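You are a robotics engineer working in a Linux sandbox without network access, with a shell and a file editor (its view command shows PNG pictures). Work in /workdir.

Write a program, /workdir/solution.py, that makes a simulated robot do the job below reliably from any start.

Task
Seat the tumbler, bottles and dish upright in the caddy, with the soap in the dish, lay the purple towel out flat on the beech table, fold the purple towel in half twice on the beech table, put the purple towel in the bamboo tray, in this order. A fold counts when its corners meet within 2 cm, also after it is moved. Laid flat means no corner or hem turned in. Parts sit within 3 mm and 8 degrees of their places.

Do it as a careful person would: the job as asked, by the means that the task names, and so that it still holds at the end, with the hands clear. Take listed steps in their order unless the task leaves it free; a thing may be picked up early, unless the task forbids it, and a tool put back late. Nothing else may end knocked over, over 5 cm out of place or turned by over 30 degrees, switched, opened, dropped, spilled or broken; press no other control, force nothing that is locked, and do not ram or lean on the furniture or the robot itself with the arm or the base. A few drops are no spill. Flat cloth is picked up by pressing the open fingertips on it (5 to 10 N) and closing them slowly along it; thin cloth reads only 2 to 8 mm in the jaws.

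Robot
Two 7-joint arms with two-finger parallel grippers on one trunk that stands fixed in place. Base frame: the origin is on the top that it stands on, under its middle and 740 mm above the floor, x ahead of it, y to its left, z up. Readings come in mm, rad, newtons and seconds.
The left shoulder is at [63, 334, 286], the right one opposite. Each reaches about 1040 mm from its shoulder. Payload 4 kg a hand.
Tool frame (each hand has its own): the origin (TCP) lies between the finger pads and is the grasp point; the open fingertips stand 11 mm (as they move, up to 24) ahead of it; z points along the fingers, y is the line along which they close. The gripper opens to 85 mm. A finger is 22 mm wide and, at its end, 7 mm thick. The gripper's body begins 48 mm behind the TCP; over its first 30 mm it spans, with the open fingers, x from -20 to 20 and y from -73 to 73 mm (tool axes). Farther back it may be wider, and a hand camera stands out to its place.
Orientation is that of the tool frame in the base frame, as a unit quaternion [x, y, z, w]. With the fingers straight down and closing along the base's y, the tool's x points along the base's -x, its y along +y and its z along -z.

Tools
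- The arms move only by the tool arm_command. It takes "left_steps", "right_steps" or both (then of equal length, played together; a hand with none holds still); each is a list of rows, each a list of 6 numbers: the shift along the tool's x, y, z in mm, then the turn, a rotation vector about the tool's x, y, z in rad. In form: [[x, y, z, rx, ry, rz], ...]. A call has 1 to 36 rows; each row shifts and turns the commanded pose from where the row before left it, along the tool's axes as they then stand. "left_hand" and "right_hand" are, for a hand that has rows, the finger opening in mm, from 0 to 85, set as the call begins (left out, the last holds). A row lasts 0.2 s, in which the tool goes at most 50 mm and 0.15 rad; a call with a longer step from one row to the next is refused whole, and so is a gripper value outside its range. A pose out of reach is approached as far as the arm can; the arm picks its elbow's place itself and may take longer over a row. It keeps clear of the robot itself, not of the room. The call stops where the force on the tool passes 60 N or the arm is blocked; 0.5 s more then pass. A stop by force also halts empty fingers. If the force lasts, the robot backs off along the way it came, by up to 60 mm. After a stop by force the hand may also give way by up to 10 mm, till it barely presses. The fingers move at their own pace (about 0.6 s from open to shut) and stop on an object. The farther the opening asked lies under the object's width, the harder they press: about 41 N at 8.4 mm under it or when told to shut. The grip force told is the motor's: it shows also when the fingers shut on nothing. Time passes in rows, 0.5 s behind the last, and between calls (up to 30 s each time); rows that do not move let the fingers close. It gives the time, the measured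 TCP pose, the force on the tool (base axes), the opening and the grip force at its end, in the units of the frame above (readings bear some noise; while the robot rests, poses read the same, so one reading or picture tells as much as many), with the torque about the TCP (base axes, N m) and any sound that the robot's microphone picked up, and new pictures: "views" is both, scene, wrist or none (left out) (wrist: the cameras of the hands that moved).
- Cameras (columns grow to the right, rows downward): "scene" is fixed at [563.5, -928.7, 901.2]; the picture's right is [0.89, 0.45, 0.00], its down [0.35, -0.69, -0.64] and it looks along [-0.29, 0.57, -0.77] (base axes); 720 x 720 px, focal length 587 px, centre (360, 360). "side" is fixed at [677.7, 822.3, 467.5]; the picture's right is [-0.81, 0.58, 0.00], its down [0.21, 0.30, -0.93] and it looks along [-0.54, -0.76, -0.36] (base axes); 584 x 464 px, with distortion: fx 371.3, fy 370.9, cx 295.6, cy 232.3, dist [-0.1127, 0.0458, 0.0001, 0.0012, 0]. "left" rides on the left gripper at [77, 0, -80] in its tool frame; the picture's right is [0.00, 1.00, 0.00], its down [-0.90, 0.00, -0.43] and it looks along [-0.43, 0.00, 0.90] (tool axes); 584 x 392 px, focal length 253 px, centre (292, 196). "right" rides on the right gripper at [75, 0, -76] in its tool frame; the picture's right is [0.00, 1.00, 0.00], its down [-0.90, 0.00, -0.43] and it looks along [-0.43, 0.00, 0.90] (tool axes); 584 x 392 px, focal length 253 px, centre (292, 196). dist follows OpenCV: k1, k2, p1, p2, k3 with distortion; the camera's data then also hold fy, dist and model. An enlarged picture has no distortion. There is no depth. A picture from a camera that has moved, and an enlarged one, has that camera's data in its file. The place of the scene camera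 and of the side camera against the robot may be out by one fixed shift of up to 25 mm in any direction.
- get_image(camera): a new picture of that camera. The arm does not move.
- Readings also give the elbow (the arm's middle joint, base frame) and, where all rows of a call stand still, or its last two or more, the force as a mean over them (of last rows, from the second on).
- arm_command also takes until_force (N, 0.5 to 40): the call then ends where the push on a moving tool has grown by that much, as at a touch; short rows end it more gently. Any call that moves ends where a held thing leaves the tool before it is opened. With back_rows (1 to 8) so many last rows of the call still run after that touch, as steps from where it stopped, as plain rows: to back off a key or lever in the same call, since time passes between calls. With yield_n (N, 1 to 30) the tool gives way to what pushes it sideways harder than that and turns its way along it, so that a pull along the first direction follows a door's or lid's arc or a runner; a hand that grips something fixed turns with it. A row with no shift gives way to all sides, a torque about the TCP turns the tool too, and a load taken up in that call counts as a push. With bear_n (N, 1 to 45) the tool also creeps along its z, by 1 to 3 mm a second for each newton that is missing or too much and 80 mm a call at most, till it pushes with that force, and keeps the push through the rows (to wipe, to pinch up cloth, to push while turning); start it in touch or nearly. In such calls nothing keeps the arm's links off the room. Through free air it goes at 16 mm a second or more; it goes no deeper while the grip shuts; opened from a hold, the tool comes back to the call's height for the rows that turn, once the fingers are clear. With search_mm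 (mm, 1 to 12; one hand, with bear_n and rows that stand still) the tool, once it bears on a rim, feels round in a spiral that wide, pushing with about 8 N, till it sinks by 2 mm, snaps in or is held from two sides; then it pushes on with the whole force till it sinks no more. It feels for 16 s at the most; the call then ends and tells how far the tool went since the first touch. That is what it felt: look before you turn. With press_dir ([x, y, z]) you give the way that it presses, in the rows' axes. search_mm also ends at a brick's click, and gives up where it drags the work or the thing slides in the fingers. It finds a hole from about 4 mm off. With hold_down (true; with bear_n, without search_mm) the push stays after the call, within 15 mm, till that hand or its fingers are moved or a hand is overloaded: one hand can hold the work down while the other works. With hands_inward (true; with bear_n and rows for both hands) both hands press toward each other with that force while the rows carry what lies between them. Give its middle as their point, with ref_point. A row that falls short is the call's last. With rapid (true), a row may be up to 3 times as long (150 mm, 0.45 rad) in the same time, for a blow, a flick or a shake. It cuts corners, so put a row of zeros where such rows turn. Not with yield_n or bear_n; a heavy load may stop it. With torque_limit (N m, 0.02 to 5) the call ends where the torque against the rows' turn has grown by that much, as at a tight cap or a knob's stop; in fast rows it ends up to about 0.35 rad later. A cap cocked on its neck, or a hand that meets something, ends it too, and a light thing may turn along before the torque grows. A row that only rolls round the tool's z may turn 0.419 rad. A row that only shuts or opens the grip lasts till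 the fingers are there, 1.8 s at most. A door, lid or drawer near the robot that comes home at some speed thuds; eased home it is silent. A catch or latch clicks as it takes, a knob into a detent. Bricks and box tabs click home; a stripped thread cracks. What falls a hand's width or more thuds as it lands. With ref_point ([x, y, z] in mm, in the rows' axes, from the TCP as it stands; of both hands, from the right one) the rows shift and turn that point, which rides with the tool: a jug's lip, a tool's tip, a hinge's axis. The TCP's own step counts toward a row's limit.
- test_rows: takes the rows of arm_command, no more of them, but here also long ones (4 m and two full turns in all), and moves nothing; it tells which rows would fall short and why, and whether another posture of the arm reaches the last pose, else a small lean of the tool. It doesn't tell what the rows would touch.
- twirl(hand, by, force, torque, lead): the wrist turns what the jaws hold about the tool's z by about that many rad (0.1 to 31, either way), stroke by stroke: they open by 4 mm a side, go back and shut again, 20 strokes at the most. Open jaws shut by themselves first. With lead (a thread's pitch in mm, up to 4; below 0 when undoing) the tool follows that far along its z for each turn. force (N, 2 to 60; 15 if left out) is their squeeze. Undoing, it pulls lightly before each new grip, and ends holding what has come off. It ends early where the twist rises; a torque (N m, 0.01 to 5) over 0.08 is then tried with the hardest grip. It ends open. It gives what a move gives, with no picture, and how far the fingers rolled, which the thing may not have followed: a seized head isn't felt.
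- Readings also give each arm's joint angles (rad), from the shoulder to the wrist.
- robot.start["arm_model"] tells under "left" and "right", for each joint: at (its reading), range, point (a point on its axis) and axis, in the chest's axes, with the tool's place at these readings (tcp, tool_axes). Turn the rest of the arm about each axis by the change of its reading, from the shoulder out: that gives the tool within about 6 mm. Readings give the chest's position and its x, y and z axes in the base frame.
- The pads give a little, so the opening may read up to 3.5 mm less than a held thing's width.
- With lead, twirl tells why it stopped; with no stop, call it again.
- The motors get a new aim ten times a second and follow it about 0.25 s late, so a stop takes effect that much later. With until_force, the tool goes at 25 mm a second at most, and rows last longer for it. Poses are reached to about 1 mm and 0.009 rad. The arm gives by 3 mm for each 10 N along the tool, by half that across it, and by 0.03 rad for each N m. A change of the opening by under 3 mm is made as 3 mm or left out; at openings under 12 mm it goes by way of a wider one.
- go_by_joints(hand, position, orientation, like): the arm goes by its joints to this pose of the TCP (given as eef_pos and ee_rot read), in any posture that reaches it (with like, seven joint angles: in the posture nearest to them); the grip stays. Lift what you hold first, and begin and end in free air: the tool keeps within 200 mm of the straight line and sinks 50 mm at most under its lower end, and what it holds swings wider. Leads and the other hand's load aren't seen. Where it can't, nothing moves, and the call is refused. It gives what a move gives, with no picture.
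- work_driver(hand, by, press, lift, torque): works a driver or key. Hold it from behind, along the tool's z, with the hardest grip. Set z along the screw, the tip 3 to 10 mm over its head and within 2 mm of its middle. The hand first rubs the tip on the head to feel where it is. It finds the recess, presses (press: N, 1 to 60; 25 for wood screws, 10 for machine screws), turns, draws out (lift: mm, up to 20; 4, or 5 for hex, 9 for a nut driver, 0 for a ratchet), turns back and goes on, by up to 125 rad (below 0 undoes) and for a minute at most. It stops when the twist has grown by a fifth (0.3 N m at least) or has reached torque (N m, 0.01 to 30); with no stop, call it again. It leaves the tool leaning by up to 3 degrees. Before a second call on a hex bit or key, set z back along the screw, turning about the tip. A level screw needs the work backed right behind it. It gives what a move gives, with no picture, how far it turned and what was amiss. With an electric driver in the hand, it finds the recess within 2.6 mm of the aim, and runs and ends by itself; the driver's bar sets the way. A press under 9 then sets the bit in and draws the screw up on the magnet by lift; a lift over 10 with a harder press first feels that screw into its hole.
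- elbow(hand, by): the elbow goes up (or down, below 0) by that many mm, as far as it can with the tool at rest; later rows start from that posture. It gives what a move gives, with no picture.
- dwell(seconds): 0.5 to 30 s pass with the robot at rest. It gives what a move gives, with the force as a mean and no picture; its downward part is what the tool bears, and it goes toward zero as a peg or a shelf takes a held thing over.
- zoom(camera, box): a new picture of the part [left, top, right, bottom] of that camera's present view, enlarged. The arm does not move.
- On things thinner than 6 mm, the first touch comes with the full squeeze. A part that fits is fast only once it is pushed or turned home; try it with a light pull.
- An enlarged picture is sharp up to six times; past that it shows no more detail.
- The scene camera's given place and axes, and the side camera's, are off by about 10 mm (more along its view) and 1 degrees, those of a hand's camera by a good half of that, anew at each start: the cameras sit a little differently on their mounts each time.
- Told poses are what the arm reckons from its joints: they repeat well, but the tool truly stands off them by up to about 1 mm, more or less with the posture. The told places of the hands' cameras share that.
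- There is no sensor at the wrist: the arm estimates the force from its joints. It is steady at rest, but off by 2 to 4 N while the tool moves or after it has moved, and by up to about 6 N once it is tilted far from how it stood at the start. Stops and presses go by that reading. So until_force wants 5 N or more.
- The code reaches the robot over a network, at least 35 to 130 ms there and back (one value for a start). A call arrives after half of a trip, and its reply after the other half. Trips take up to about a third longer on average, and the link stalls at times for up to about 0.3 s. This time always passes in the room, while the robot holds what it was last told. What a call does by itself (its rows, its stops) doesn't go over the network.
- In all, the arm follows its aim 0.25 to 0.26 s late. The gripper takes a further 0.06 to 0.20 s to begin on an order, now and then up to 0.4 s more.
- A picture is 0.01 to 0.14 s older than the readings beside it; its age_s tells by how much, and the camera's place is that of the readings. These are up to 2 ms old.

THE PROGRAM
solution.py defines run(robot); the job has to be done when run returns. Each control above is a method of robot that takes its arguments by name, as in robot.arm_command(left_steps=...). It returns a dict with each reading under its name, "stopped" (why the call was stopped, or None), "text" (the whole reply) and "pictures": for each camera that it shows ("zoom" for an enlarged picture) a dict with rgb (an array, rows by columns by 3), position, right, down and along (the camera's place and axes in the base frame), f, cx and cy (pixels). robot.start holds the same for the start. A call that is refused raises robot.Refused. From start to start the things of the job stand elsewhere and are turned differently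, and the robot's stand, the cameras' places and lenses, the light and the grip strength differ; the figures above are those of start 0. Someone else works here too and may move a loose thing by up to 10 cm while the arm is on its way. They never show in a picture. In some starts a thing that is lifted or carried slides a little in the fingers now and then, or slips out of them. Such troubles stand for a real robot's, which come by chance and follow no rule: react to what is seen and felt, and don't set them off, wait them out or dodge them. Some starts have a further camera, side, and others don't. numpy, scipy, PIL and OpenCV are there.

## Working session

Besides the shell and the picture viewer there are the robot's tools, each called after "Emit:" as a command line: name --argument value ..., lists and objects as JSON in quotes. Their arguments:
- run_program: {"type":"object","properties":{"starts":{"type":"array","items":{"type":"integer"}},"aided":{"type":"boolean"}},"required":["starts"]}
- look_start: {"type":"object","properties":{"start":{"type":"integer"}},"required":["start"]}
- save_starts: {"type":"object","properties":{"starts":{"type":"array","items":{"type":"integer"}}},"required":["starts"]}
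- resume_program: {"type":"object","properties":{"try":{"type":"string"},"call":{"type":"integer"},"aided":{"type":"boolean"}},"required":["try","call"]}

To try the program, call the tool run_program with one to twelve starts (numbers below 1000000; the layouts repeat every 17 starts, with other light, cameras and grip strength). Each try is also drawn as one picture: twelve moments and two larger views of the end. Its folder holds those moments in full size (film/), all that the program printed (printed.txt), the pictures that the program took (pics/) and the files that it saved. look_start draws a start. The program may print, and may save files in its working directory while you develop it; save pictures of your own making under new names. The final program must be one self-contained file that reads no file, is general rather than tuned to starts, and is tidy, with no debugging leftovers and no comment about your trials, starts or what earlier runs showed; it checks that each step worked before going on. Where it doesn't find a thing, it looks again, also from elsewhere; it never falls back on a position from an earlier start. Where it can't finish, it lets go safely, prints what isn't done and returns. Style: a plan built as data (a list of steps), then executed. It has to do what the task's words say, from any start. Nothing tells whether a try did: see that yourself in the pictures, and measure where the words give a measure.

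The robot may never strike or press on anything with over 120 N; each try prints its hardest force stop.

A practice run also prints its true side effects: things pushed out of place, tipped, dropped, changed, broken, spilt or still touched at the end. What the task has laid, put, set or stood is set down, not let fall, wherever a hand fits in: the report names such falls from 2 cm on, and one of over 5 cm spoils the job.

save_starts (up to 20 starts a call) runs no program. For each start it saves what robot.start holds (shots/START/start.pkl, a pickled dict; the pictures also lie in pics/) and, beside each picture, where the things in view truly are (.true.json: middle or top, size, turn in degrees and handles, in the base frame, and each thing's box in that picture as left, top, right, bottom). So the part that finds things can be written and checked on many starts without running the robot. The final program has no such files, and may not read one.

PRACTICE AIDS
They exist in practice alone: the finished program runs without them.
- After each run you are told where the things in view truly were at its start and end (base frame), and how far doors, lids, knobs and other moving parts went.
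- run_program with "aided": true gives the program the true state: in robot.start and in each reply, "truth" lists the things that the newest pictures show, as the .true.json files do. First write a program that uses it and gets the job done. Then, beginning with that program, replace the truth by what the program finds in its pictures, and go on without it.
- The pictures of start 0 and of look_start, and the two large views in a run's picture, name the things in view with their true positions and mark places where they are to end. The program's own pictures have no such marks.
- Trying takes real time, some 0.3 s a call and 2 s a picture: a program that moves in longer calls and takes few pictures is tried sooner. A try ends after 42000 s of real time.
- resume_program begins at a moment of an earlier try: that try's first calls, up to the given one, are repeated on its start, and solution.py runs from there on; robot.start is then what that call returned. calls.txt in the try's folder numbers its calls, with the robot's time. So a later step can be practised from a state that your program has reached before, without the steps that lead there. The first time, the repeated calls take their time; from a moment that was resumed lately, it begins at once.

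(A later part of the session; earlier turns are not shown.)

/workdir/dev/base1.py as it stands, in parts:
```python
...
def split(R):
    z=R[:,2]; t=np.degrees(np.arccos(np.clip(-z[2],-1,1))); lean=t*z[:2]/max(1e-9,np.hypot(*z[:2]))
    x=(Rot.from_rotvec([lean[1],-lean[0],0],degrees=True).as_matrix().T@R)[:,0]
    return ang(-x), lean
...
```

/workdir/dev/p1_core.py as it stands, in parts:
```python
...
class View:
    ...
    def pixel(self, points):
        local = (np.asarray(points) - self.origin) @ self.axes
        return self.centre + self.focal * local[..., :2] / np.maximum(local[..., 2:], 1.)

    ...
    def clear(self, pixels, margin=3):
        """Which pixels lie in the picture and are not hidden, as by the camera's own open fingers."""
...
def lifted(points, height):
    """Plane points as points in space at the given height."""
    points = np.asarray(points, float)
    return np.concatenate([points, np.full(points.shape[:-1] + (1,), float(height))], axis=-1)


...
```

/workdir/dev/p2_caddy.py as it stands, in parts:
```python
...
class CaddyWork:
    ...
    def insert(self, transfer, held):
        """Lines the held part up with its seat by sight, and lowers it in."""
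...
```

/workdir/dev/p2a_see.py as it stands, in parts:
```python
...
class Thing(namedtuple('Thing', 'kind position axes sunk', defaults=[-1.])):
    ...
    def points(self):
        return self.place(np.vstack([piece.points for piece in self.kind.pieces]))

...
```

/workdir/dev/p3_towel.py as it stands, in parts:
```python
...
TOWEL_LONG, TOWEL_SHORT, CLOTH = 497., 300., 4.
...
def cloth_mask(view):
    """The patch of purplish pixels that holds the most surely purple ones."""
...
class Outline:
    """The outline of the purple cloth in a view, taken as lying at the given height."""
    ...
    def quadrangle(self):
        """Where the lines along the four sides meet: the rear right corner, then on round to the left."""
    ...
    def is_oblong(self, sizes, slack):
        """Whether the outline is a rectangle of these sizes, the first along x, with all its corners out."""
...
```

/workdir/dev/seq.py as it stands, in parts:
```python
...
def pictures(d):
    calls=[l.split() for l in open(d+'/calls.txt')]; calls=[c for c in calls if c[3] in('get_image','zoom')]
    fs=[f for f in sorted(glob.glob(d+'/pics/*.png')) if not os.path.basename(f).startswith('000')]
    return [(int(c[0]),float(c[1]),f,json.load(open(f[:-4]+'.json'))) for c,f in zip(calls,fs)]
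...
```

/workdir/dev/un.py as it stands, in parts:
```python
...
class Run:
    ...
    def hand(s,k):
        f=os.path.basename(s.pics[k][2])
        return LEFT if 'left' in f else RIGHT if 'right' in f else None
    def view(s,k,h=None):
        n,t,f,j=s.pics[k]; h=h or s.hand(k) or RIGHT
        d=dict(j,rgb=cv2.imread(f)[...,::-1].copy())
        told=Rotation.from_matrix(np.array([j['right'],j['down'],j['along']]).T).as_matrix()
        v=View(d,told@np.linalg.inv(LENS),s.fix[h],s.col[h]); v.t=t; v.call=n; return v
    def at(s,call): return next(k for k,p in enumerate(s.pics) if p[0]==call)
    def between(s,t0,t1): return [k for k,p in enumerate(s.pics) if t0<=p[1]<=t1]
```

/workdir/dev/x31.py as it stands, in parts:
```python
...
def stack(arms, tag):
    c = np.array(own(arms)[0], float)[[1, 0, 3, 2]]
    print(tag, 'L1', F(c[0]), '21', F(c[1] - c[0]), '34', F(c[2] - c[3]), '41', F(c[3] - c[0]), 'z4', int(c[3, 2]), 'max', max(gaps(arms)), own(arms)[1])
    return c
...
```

View /tmp/v.png

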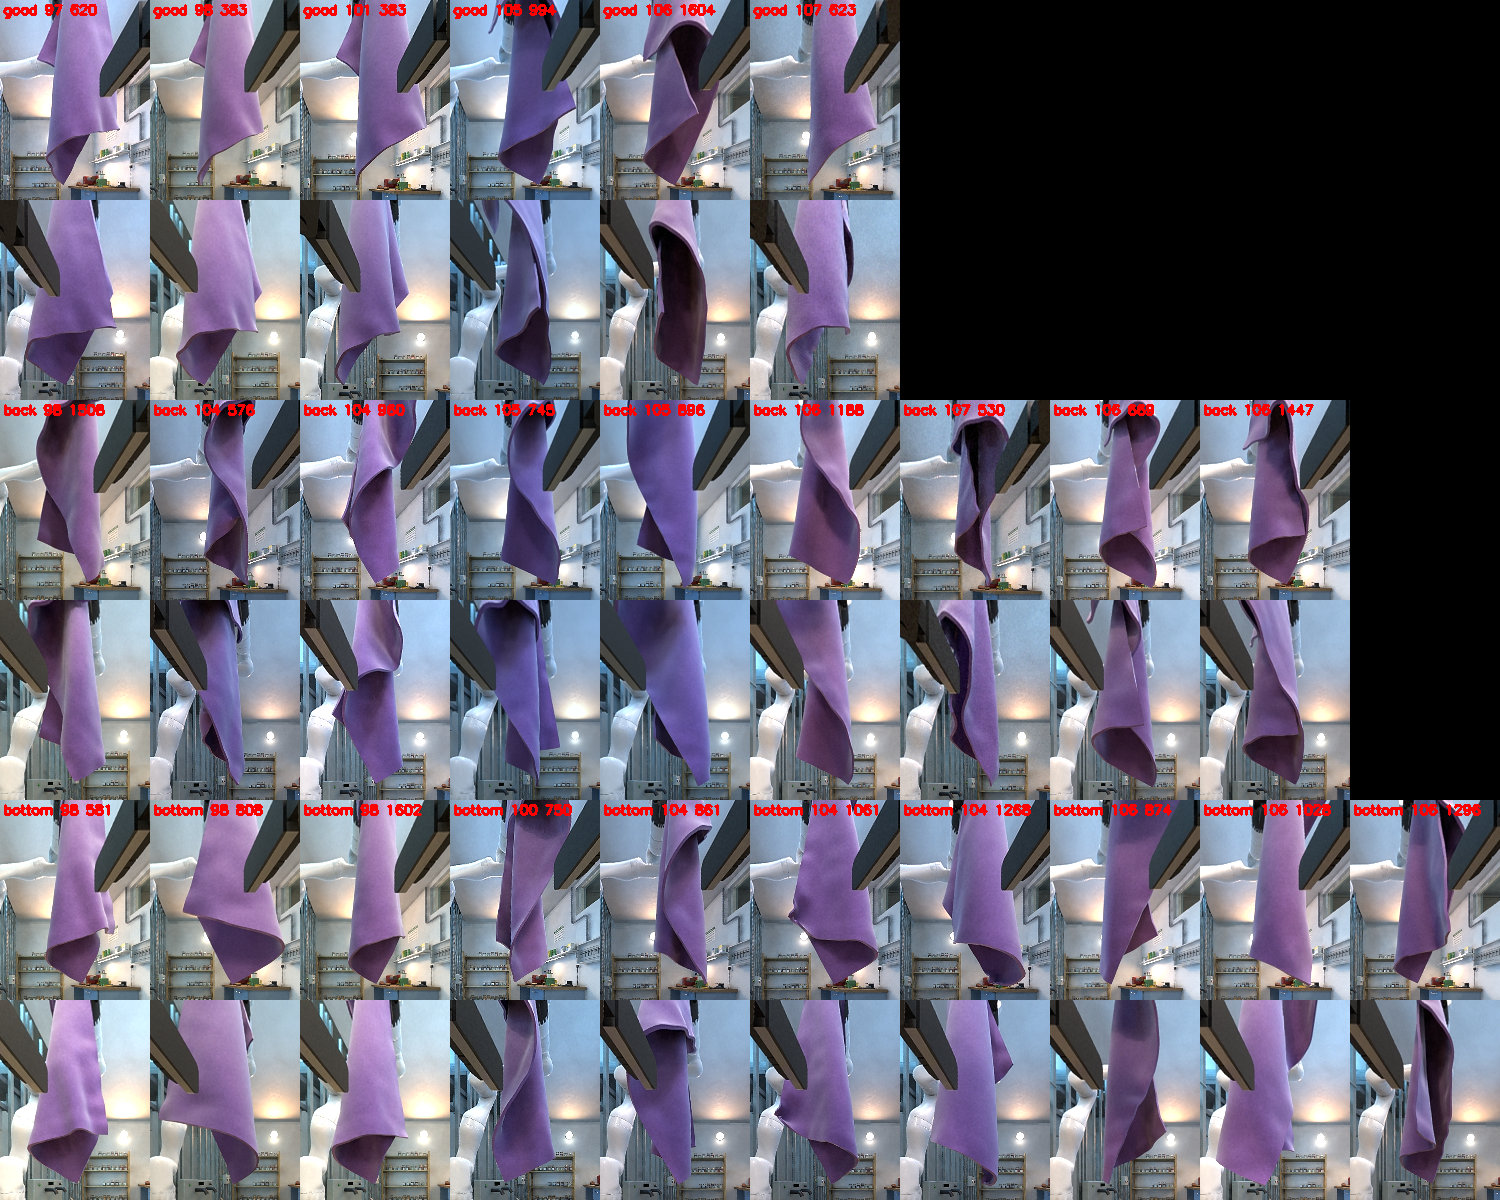

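```bash
cd /workdir; grep -n "def unfold" -A32 runs/027_start41/solution.py; for d in runs/027_start* runs/023_start*; do grep -l "unfold" $d/log.txt; done; grep -n -E "unfold|TROUBLE|^FOLD|^RECT|^FLAT" runs/027_start41/log.txt runs/027_start43/log.txt runs/027_start42/log.txt runs/027_start18/log.txt | cut -c1-200 | head -70
```

```text
1823:    def unfold(self):
1824-        """Pinches only the top layer of the halved towel, at its hem, and lays the towel out again."""
1825-        edge = Edge(*(self.look_at_corner(index, 2 * CLOTH)[0] for index in (3, 0)), True)
1826-        along, inward = unit(edge.end - edge.start), -edge.outward
1827-        points = np.array([edge.start + 22 * along, edge.end - 22 * along]) + 40 * inward
1828-        self.folds, self.lays = 0, 1
1829-        self.expect(330, self.flat_y)
1830-        self.drape(self.plan_lay(points, edge), (30, 0), opening=TOP_LAYER_OPENING)
1831-
1832-    def draw_back(self, edge):
1833-        """Presses two fingertips on the towel near its rear edge and slides it into its place."""
1834-        arms, along = self.arms, unit(edge.start - edge.end)
1835-        down, back = {}, {}
1836-        for hand in HANDS:
1837-            start = (edge.start + edge.end) / 2 - 35 * across(along) + 100 * SIDE[hand] * along
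1838-            end = np.array([FLAT_REAR + 35, self.flat_y + 100 * SIDE[hand]])
1839-            last = arms.reachable(hand, (*end, CLOTH + 4), 180, lean=np.array([-15., 0.]), ahead=FINGERTIP)
1840-            down[hand] = [last._replace(position=last.position + (*(start - end), rise)) for rise in (150, 40, 2)]
1841-            back[hand] = np.r_[end - start, 0]
1842-        self.park_both()
1843-        arms.move(down, openings={hand: 0 for hand in HANDS})
1844-        arms.grip({hand: 0 for hand in HANDS}, rows=2, bear_n=8)
1845-        arms.move({hand: arms.pose(hand)._replace(position=arms.position(hand) + back[hand]) for hand in HANDS},
1846-                  step=10, bear_n=8)
1847-        self.rise(HANDS)
1848-
1849-    def spread(self):
1850-        """Brings the towel a stage nearer to lying flat, by the means that suits how it lies."""
1851-        outline = self.outline()
1852-        edges = [edge for edge in outline.edges() if edge.size < TOWEL_SHORT + 25 and outline.area > 90000]
1853-        NOTE('edges', *[(e.start.round().tolist(), e.end.round().tolist(), e.whole) for e in edges])
1854-        self.slack += 0.2
1855-        if self.folds == 1 and outline.is_oblong(HALVED, 35):
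runs/027_start41/log.txt:220:   # TROUBLE the caddy is not where it was
runs/027_start41/log.txt:342:RECT False (array([305.4, -52.5]), array([ 1., -0.]), array([497.1, 296.7])) 140237 ([[542, -201, 3], [54, -197, 3], [76, 86, 3], [550, 93, 3]], 0.97)
runs/027_start41/log.txt:356:RECT False (array([373., -73.]), array([1., 0.]), array([436.5, 298.2])) 125931 ([[589, -212, -68], [163, -230, 3], [151, 65, 4], [605, 78, -56]], 0.91)
runs/027_start41/log.txt:367:RECT True (array([311.3, -62.3]), array([ 1., -0.]), array([499.6, 297.2])) 145585 ([[556, -212, 3], [62, -208, 3], [62, 85, 4], [557, 83, 7]], 1.0)
runs/027_start41/log.txt:398:FOLD1 True ([[296, -241, 11], [286, -231, 3], [270, 64, 4], [286, 52, 10]], 0.52) [14, 20, 306] [np.float64(14.6), np.float64(19.3)]
runs/027_start41/log.txt:424:FOLD2 False ([[289, -198, 10], [283, -187, 3], [282, -175, 22], [286, -197, 16]], 0.28) [13, 22, 24] [np.float64(25.2)]
runs/027_start41/log.txt:425:FOLD1 False ([[289, -198, 10], [283, -187, 3], [282, -175, 22], [286, -197, 16]], 0.28) [13, 22, 24] [np.float64(25.2)]
runs/027_start41/log.txt:426:RECT False (array([ 421.6, -172.4]), array([ 0.9, -0.4]), array([263.8, 167.1])) 40761 ([[289, -198, 10], [283, -187, 3], [282, -175, 22], [286, -197, 16]], 0.28)
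runs/027_start41/log.txt:533:   # TROUBLE no two opposite corners were caught
runs/027_start41/log.txt:548:RECT False (array([ 399.3, -120.8]), array([ 1. , -0.1]), array([181.2, 350. ])) 46242 ([[330, -159, 3], [352, -222, 3], [373, -258, 8], [337, 62, 24]], 0.29)
runs/027_start43/log.txt:84:   # TROUBLE stopped in row 10 (right hand): the held thing left the tool; the commanded pose is now the measured one
runs/027_start43/log.txt:189:   # TROUBLE stopped in row 5 (right hand): the held thing left the tool; the commanded pose is now the measured one
runs/027_start43/log.txt:277:   # TROUBLE stopped in row 6 (right hand): the held thing left the tool; the commanded pose is now the measured one
runs/027_start43/log.txt:351:   # TROUBLE the caddy is not where it was
runs/027_start43/log.txt:395:   # TROUBLE the caddy is not where it was
runs/027_start43/log.txt:517:RECT False (array([302.3, -54.1]), array([ 1., -0.]), array([501.2, 294.8])) 141567 ([[529, -176, 3], [53, -195, 3], [68, 90, 3], [548, 92, 9]], 0.96)
runs/027_start43/log.txt:531:RECT False (array([372.6, -69.9]), array([1., 0.]), array([438.5, 299.3])) 126296 ([[578, -201, -62], [160, -226, 3], [150, 72, 3], [603, 77, -53]], 0.9)
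runs/027_start43/log.txt:542:RECT True (array([311.5, -62.3]), array([ 1., -0.]), array([501.2, 298.2])) 147188 ([[557, -212, 3], [62, -208, 3], [64, 90, 3], [561, 81, 8]], 1.0)
runs/027_start43/log.txt:573:FOLD1 True ([[284, -217, 9], [288, -206, 3], [290, 90, 3], [284, 75, 7]], 0.52) [12, 16, 307] [np.float64(2.5), np.float64(19.4)]
runs/027_start43/log.txt:599:FOLD2 True ([[293, -192, 8], [295, -183, 3], [295, -174, 26], [291, -193, 19]], 0.27) [9, 19, 18] [np.float64(18.7)]
runs/027_start43/log.txt:629:FOLD2 False ([[252, 231, 15], [253, 233, 9], [252, 248, 29], [251, 229, 25]], 0.24) [2, 19, 17] [np.float64(20.7)]
runs/027_start43/log.txt:630:FOLD1 False ([[252, 231, 15], [253, 233, 9], [252, 248, 29], [251, 229, 25]], 0.24) [2, 19, 17] [np.float64(20.7)]
runs/027_start43/log.txt:631:RECT False (array([377.5, 279.8]), array([ 1. , -0.1]), array([258. , 146.6])) 35730 ([[252, 231, 15], [253, 233, 9], [252, 248, 29], [251, 229, 25]], 0.24)
runs/027_start42/log.txt:300:RECT False (array([280.9, -77.3]), array([ 1. , -0.1]), array([505.9, 295. ])) 139665 ([[503, -252, 6], [15, -192, 3], [74, 87, 3], [549, 39, 3]], 0.97)
runs/027_start42/log.txt:316:RECT False (array([376.8, -66.1]), array([ 1., -0.]), array([462.1, 298.1])) 130461 ([[595, -215, -16], [147, -214, 3], [152, 83, 3], [605, 74, -57]], 0.93)
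runs/027_start42/log.txt:327:RECT True (array([312.1, -68.7]), array([1., 0.]), array([499.6, 298.5])) 146659 ([[561, -217, 5], [65, -217, 3], [65, 78, 3], [561, 81, 5]], 1.0)
runs/027_start42/log.txt:357:FOLD1 False ([[278, -249, 8], [283, -239, 3], [291, 57, 3], [284, 40, 12]], 0.51) [11, 18, 306] [np.float64(0.9), np.float64(19.8)]
runs/027_start42/log.txt:358:RECT False (array([ 401.7, -102. ]), array([ 1., -0.]), array([250. , 312.5])) 74712 ([[278, -249, 8], [283, -239, 3], [291, 57, 3], [284, 40, 12]], 0.51)
runs/027_start42/log.txt:373:RECT False (array([509.6, -64.8]), array([1., 0.]), array([162.7, 314.6])) 47035 ([[597, -207, -111], [605, -196, -75], [597, 98, -55], [593, 84, -102]], 0.36)
runs/027_start42/log.txt:428:RECT False (array([313.1, -84.2]), array([ 1., -0.]), array([477.6, 292. ])) 106068 ([[96, -222, 14], [509, -36, 8], [554, 55, 3], [103, 53, 3]], 0.72)
runs/027_start42/log.txt:511:RECT False (array([298.4, -85. ]), array([ 1. , -0.1]), array([488.1, 274.9])) 91557 ([[554, 25, 3], [98, 61, 3], [52, -195, 3], [458, 25, 9]], 0.62)
runs/027_start18/log.txt:313:RECT False (array([301.6, -63.9]), array([ 1., -0.]), array([497.2, 298.3])) 141909 ([[542, -221, 3], [52, -203, 3], [75, 82, 3], [552, 77, 3]], 0.98)
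runs/027_start18/log.txt:328:RECT False (array([373. , -72.1]), array([1., 0.]), array([434.7, 297.3])) 125353 ([[594, -206, -71], [170, -231, 3], [153, 65, 7], [606, 88, -58]], 0.89)
runs/027_start18/log.txt:339:RECT True (array([311.6, -60.2]), array([ 1., -0.]), array([500.9, 298.1])) 147577 ([[560, -211, 3], [65, -208, 3], [65, 88, 7], [561, 86, 9]], 1.0)
runs/027_start18/log.txt:369:FOLD1 False ([[279, -218, 6], [287, -203, 3], [291, 90, 4], [281, 70, 6]], 0.51) [17, 22, 308] [np.float64(1.1), np.float64(23.1)]
runs/027_start18/log.txt:370:RECT False (array([404. , -66.4]), array([ 1., -0.]), array([251.1, 313.3])) 75478 ([[279, -218, 6], [287, -203, 3], [291, 90, 4], [281, 70, 6]], 0.51)
runs/027_start18/log.txt:384:RECT False (array([515.1, -49.9]), array([ 1., -0.]), array([149.7, 313.6])) 44478 ([[590, -204, -120], [603, -181, -78], [602, 110, -56], [599, 88, -119]], 0.34)
runs/027_start18/log.txt:428:   # TROUBLE no corner lies next to the held one
runs/027_start18/log.txt:443:RECT False (array([396.,  22.]), array([ 0.9, -0.3]), array([235.9, 577.7])) 64011 ([[368, -269, 12], [337, 171, 31], [588, 253, 22], [338, -7, 6]], 0.44)
runs/027_start18/log.txt:495:RECT False (array([298.1, -63.8]), array([ 1., -0.]), array([500.3, 298.3])) 141671 ([[551, 75, 3], [94, 70, 3], [49, -203, 3], [538, -221, 8]], 0.97)
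runs/027_start18/log.txt:511:RECT False (array([374.2, -62.8]), array([1., 0.]), array([427.4, 298.4])) 121630 ([[596, 86, -69], [196, 77, 3], [166, -213, 3], [601, -204, -67]], 0.86)
```

```bash
cd /workdir; O=/tmp/v1.png LEVEL=1 S=150 C=12 python3 dev/seq.py 039_start98:990:1400 039_start104:600:790; O=/tmp/v2.png S=260 C=7 python3 dev/seq.py 039_start104:1090:1610 039_start106:700:1120; python3 - <<'EOF'
import sys; sys.path.insert(0,'/workdir/dev'); import seq
for d,t0,t1 in (('039_start98',975,1420),('039_start104',590,800)):
    print(d,[(round(t),f.split('/')[-1][4],[round(x) for x in j['position']]) for n,t,f,j in seq.pictures('/workdir/runs/'+d) if t0<t<t1][:40])
EOF
```

```text
039_start98 [(1000, 'r', [440, -320, 217]), (1002, 'r', [359, -320, 218]), (1005, 'r', [519, -319, 217]), (1019, 'l', [439, 219, 218]), (1022, 'l', [440, 220, 217]), (1024, 'l', [360, 218, 217]), (1026, 'l', [521, 219, 217]), (1041, 'r', [439, -320, 217]), (1044, 'r', [440, -320, 218]), (1047, 'r', [360, -320, 218]), (1048, 'r', [520, -319, 217]), (1066, 'l', [440, 219, 217]), (1069, 'l', [440, 219, 218]), (1072, 'l', [359, 218, 217]), (1073, 'l', [520, 219, 217]), (1090, 'r', [441, -320, 219]), (1093, 'r', [440, -320, 217]), (1095, 'r', [359, -319, 218]), (1097, 'r', [520, -320, 217]), (1115, 'l', [440, 220, 218]), (1117, 'l', [439, 219, 216]), (1120, 'l', [360, 220, 218]), (1122, 'l', [521, 219, 217]), (1152, 'r', [370, -1, 450]), (1155, 'r', [463, -99, 500]), (1176, 'r', [439, -322, 217]), (1178, 'r', [440, -320, 217]), (1181, 'r', [359, -319, 218]), (1183, 'r', [520, -320, 217]), (1203, 'l', [438, 220, 218]), (1206, 'l', [360, 220, 216]), (1207, 'l', [520, 218, 218]), (1224, 'r', [440, -319, 217]), (1227, 'r', [440, -320, 218]), (1229, 'r', [360, -319, 218]), (1231, 'r', [520, -320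, 218]), (1241, 'r', [440, -320, 218]), (1244, 'r', [360, -320, 218]), (1245, 'r', [520, -319, 217]), (1260, 'l', [439, 220, 218])]
039_start104 [(592, 'r', [330, 39, 448]), (596, 'r', [528, -19, 499]), (620, 'r', [440, -321, 217]), (624, 'r', [360, -320, 218]), (625, 'r', [520, -318, 218]), (640, 'l', [439, 219, 217]), (642, 'l', [439, 220, 217]), (645, 'l', [359, 219, 218]), (647, 'l', [520, 220, 216]), (662, 'r', [439, -318, 218]), (665, 'r', [440, -319, 217]), (668, 'r', [360, -320, 218]), (670, 'r', [519, -319, 218]), (685, 'l', [438, 219, 216]), (688, 'l', [440, 219, 218]), (690, 'l', [360, 219, 218]), (692, 'l', [519, 219, 216]), (711, 'r', [440, -318, 217]), (714, 'r', [440, -320, 217]), (717, 'r', [360, -319, 218]), (719, 'r', [519, -320, 217]), (724, 'r', [440, -320, 218]), (727, 'r', [359, -320, 217]), (729, 'r', [519, -319, 217]), (743, 'l', [438, 220, 217]), (746, 'l', [439, 220, 217]), (749, 'l', [359, 219, 218]), (751, 'l', [520, 219, 217]), (783, 'r', [368, 8, 449])]
```

View /tmp/v1.png

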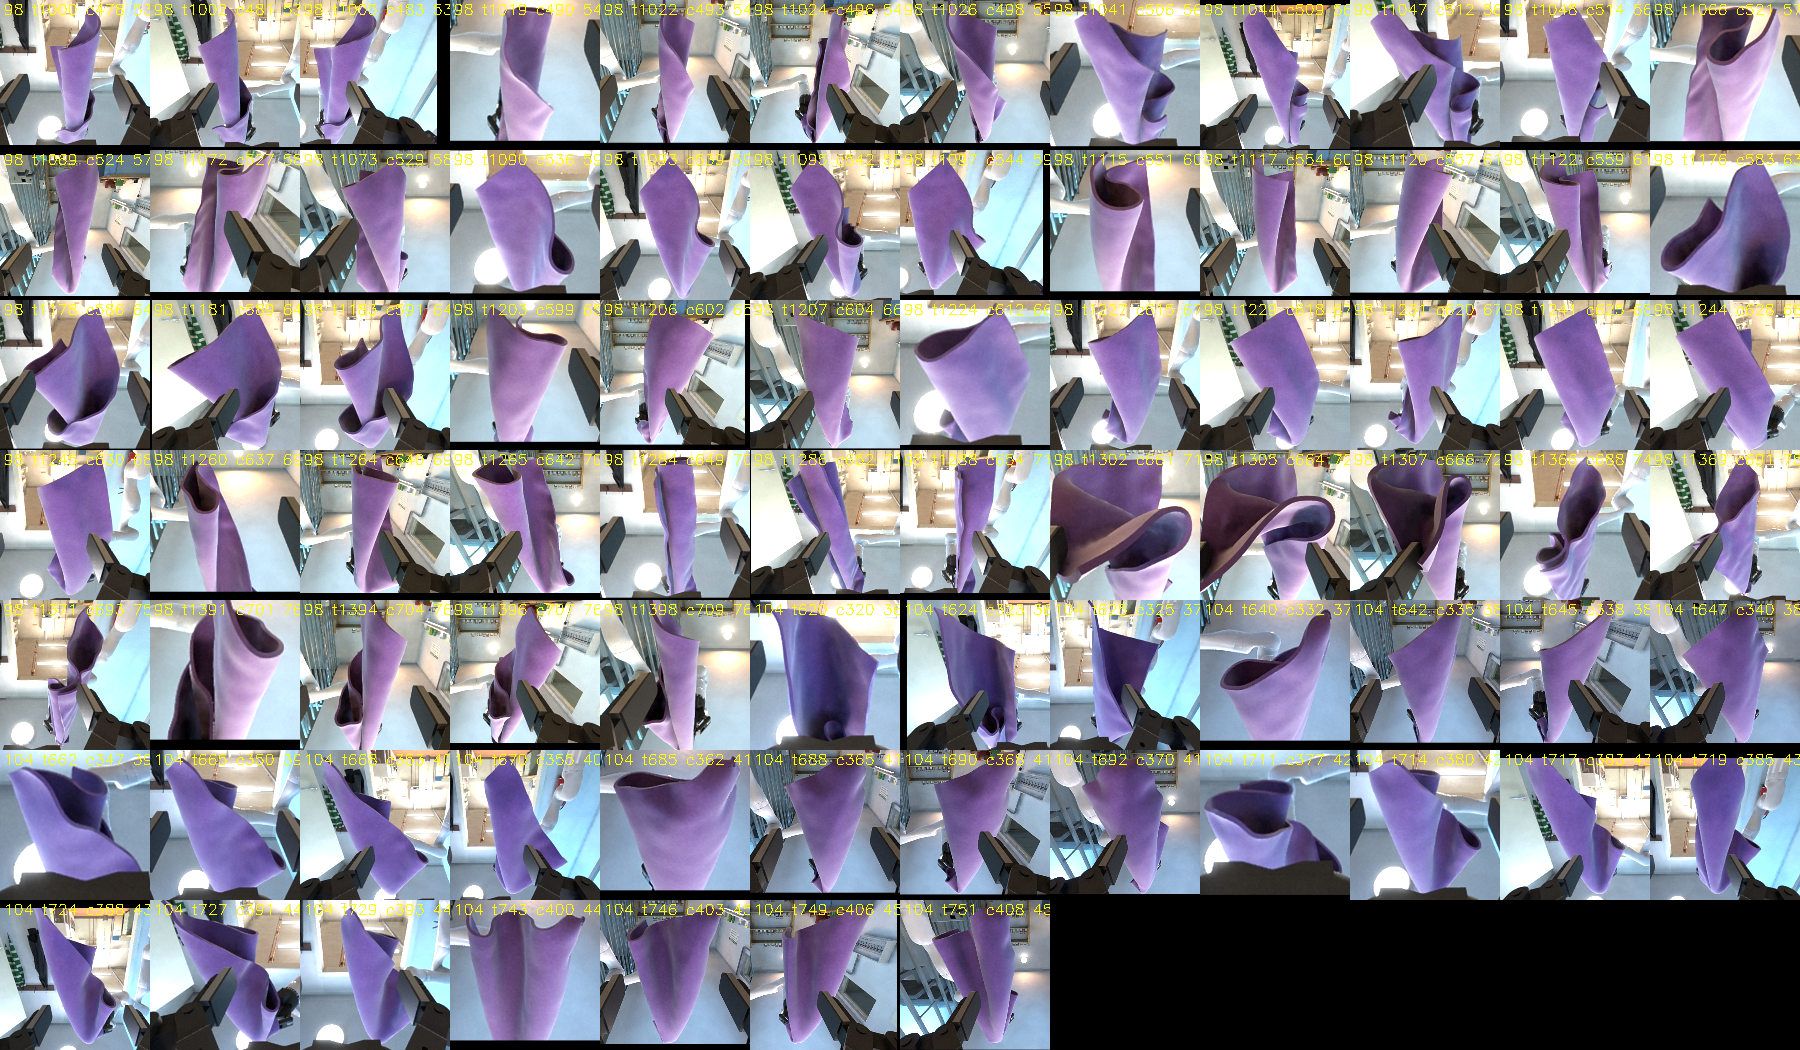

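View /tmp/v2.png

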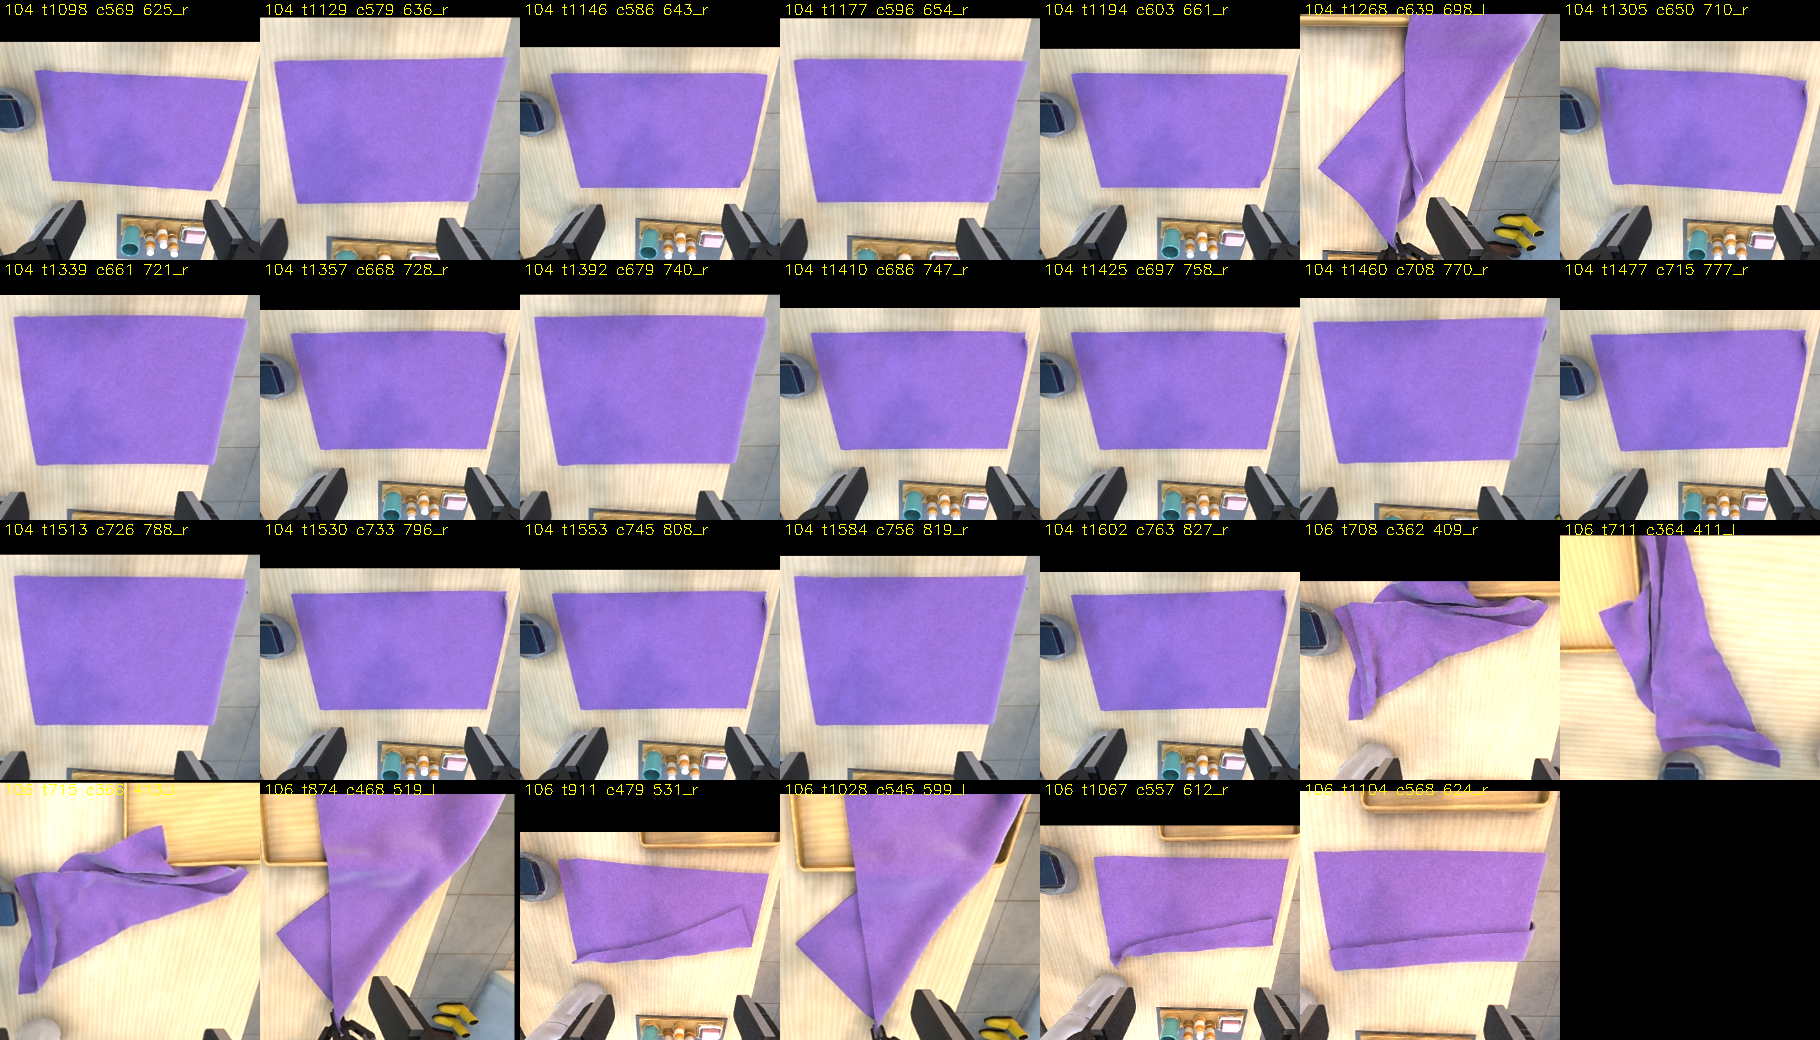

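```bash
cd /workdir; cat > /tmp/a7.py <<'EOF'
exec(open('/workdir/dev/un.py').read())
log=[]
def NOTE(*a): log.append(a)
def f(x): return np.round(np.array(x,float),0).astype(int).tolist()
for s in (97,98,99,100,101,103,104,105,106,107,108):
    R=Run(f'039_start{s}'); P=R.pics
    for k in range(10,len(P)):
        if R.hand(k) and P[k][3]['position'][2]>400 and P[k][1]>230:
            try: o=Outline(R.view(k))
            except Trouble: continue
            log.clear(); ok=o.is_oblong((TOWEL_LONG,297),7)
            if log: print(s,round(P[k][1]),ok,*[f(x) for x in log[0][1:]],round(o.area/1000),round(o.points[:,0].max()))
EOF
python3 /tmp/a7.py; ls runs/038_start40 runs/028_start12 runs/027_start43 | grep -i brush; grep -n "def LOOK" -A4 dev/x25.py dev/p3_towel.py dev/dbg.py dev/x26.py
```

```text
97 651 False [502, 292, 480, 288] [-33] 13 [10, 19, 6, 2] 141 550
97 701 True [500, 294, 498, 296] [16] 4 [3, 6, 1, 4] 147 561
98 415 False [498, 292, 494, 287] [-27] 12 [4, 16, 6, 3] 143 550
98 465 True [500, 295, 501, 297] [15] 3 [1, 4, 1, 5] 148 564
98 616 False [513, 309, 467, 275] [-63] 13 [17, 4, 12, -3] 142 553
98 665 True [500, 297, 500, 297] [-3] 4 [2, 3, 5, 3] 148 563
98 850 False [497, 298, 489, 289] [-22] 4 [2, 4, 5, 5] 145 565
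98 903 True [501, 297, 499, 298] [4] 3 [3, 3, 3, 5] 149 565
98 1638 False [501, 289, 482, 288] [-72] 19 [13, 26, 12, 6] 140 555
99 636 False [495, 287, 492, 291] [-35] 14 [6, 17, 7, 6] 142 548
99 685 True [499, 294, 498, 296] [12] 3 [1, 4, 0, 4] 147 561
100 504 False [500, 291, 480, 289] [-45] 18 [11, 25, 8, 0] 141 551
100 555 True [500, 293, 499, 296] [16] 4 [3, 6, 1, 4] 147 561
100 786 False [477, 334, 470, 222] [-44] 35 [-14, 12, 29, -3] 136 554
100 838 False [494, 291, 499, 297] [20] 3 [1, 2, 3, 5] 146 584
100 853 True [496, 294, 497, 295] [-12] 4 [1, 1, 6, 3] 146 564
101 415 False [496, 293, 477, 285] [-43] 5 [6, 6, 7, 1] 140 548
101 466 True [497, 294, 495, 295] [3] 3 [3, 4, 0, 3] 146 561
103 403 False [502, 298, 479, 285] [-28] 7 [9, 5, 5, 0] 142 550
103 453 True [500, 297, 498, 295] [6] 4 [4, 5, 0, 2] 148 563
104 366 False [498, 293, 482, 287] [-43] 10 [6, 12, 6, 1] 141 549
104 415 True [500, 296, 497, 297] [8] 3 [2, 5, 1, 1] 148 565
104 1098 False [494, 299, 491, 284] [-24] 10 [3, 12, 5, 1] 143 562
104 1146 False [496, 295, 499, 297] [2] 13 [2, 15, 6, 3] 147 564
104 1194 False [497, 295, 500, 296] [6] 14 [2, 16, 5, 3] 147 565
104 1305 False [497, 296, 481, 284] [-24] 15 [5, 5, 18, 4] 141 546
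104 1357 False [499, 295, 499, 296] [-1] 13 [2, 3, 15, 4] 147 562
104 1410 False [498, 295, 500, 297] [2] 13 [2, 3, 15, 5] 147 562
104 1425 False [498, 296, 500, 297] [2] 12 [2, 3, 15, 5] 148 562
104 1477 False [499, 294, 498, 296] [-8] 13 [3, 4, 14, 3] 147 562
104 1530 False [499, 296, 498, 296] [-6] 13 [3, 3, 15, 3] 147 564
104 1553 False [499, 296, 498, 296] [-7] 13 [3, 3, 15, 3] 147 563
104 1602 False [499, 295, 499, 296] [-9] 12 [3, 2, 15, 3] 147 563
105 368 False [501, 297, 482, 286] [-33] 8 [8, 11, 6, 1] 142 552
105 418 True [500, 297, 500, 297] [0] 3 [3, 5, 1, 2] 148 562
105 1029 False [385, 322, 569, 257] [-199] 43 [-10, -11, 92, 4] 121 548
105 1111 True [500, 295, 500, 296] [15] 4 [0, 5, 2, 3] 148 570
106 352 False [492, 294, 494, 288] [-28] 5 [4, 5, 7, 3] 143 545
106 405 True [500, 296, 498, 295] [8] 2 [2, 4, 2, 3] 147 567
106 911 False [349, 399, 682, 271] [-331] 54 [7, -1, 192, 5] 112 548
106 1067 False [218, 366, 788, 377] [-13] 62 [2, 2, 164, 171] 111 550
106 1332 False [189, 376, 831, 422] [22] 66 [6, 0, 176, 172] 114 558
106 1637 False [493, 298, 480, 282] [-37] 4 [3, 4, 6, -1] 141 551
107 365 False [494, 296, 478, 281] [-31] 6 [3, 1, 7, 0] 140 553
107 417 True [497, 296, 498, 294] [-2] 2 [2, 1, 2, 2] 147 561
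107 657 False [498, 292, 482, 285] [-33] 12 [6, 16, 7, 0] 141 550
107 710 True [497, 294, 497, 294] [12] 4 [1, 6, 3, 3] 146 562
108 449 False [500, 295, 478, 286] [-45] 7 [9, 6, 6, 1] 141 551
108 496 True [498, 295, 500, 297] [5] 3 [1, 4, 2, 3] 148 564
dev/x25.py:24:def LOOK(arms): side(arms)
dev/x25.py-25-_carry = TowelWork.carry
dev/x25.py-26-def carry(self, paths, **k):
dev/x25.py-27-    _carry(self, paths, **k)
dev/x25.py-28-    if 'put_in' in callers(): side(self.arms)
--
dev/x26.py:24:def LOOK(arms): side(arms)
dev/x26.py-25-_carry = TowelWork.carry
dev/x26.py-26-def carry(self, paths, **k):
dev/x26.py-27-    _carry(self, paths, **k)
dev/x26.py-28-    if 'put_in' in callers(): side(self.arms)
```

```bash
cd /workdir; cat > /tmp/a8.py <<'EOF'
exec(open('/workdir/dev/un.py').read())
ims=[]
def crop(R,t,c,h=4):
    k=R.between(t-1,t+1)[-1]; v=R.view(k); S=260
    if c is None: im=cv2.resize(v.rgb[...,::-1],(S,S)); 
    else:
        p=Outline(v,h).quadrangle()[c]
        g=np.stack(np.meshgrid(p[0]+(np.arange(S)-S/2)*0.6,p[1]-(np.arange(S)-S/2)*0.6),-1)
        im=cv2.remap(v.rgb[...,::-1].copy(),v.pixel(lifted(g,h)).astype(np.float32),None,cv2.INTER_CUBIC)
    im=np.clip(im*(235./np.percentile(v.rgb[cloth_mask(v)].max(1),99.5)),0,255).astype(np.uint8)
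    cv2.putText(im,f'{R.d[-3:]} {t} {c}',(3,14),0,0.5,(0,0,255),2); ims.append(im)
R=Run('039_start104')
for t,c in ((1098,1),(1146,1),(1194,1),(1305,2),(1357,2),(1477,2),(1602,2)): crop(R,t,c)
for s,c in ((104,229),(107,232)):
    R=Run(f'039_start{s}'); k=R.at(c); crop(R,round(R.pics[k][1]),3,8); crop(R,round(R.pics[k+1][1]),None)
R=Run('039_start106'); ks=R.between(500,570); print([(R.pics[k][1],R.pics[k][2][-14:]) for k in ks])
for k in ks[-3:]: crop(R,round(R.pics[k][1]),None)
cols=7;S=260; W=np.zeros(((len(ims)+cols-1)//cols*S,cols*S,3),np.uint8)
for k,i in enumerate(ims): W[k//cols*S:k//cols*S+S,k%cols*S:k%cols*S+S]=i
cv2.imwrite('/tmp/v.png',W)
EOF
python3 /tmp/a8.py
```

```text
[(507.2, 's/305_left.png'), (508.6, 's/307_left.png'), (552.4, 's/327_left.png'), (554.5, 's/329_zoom.png')]
```

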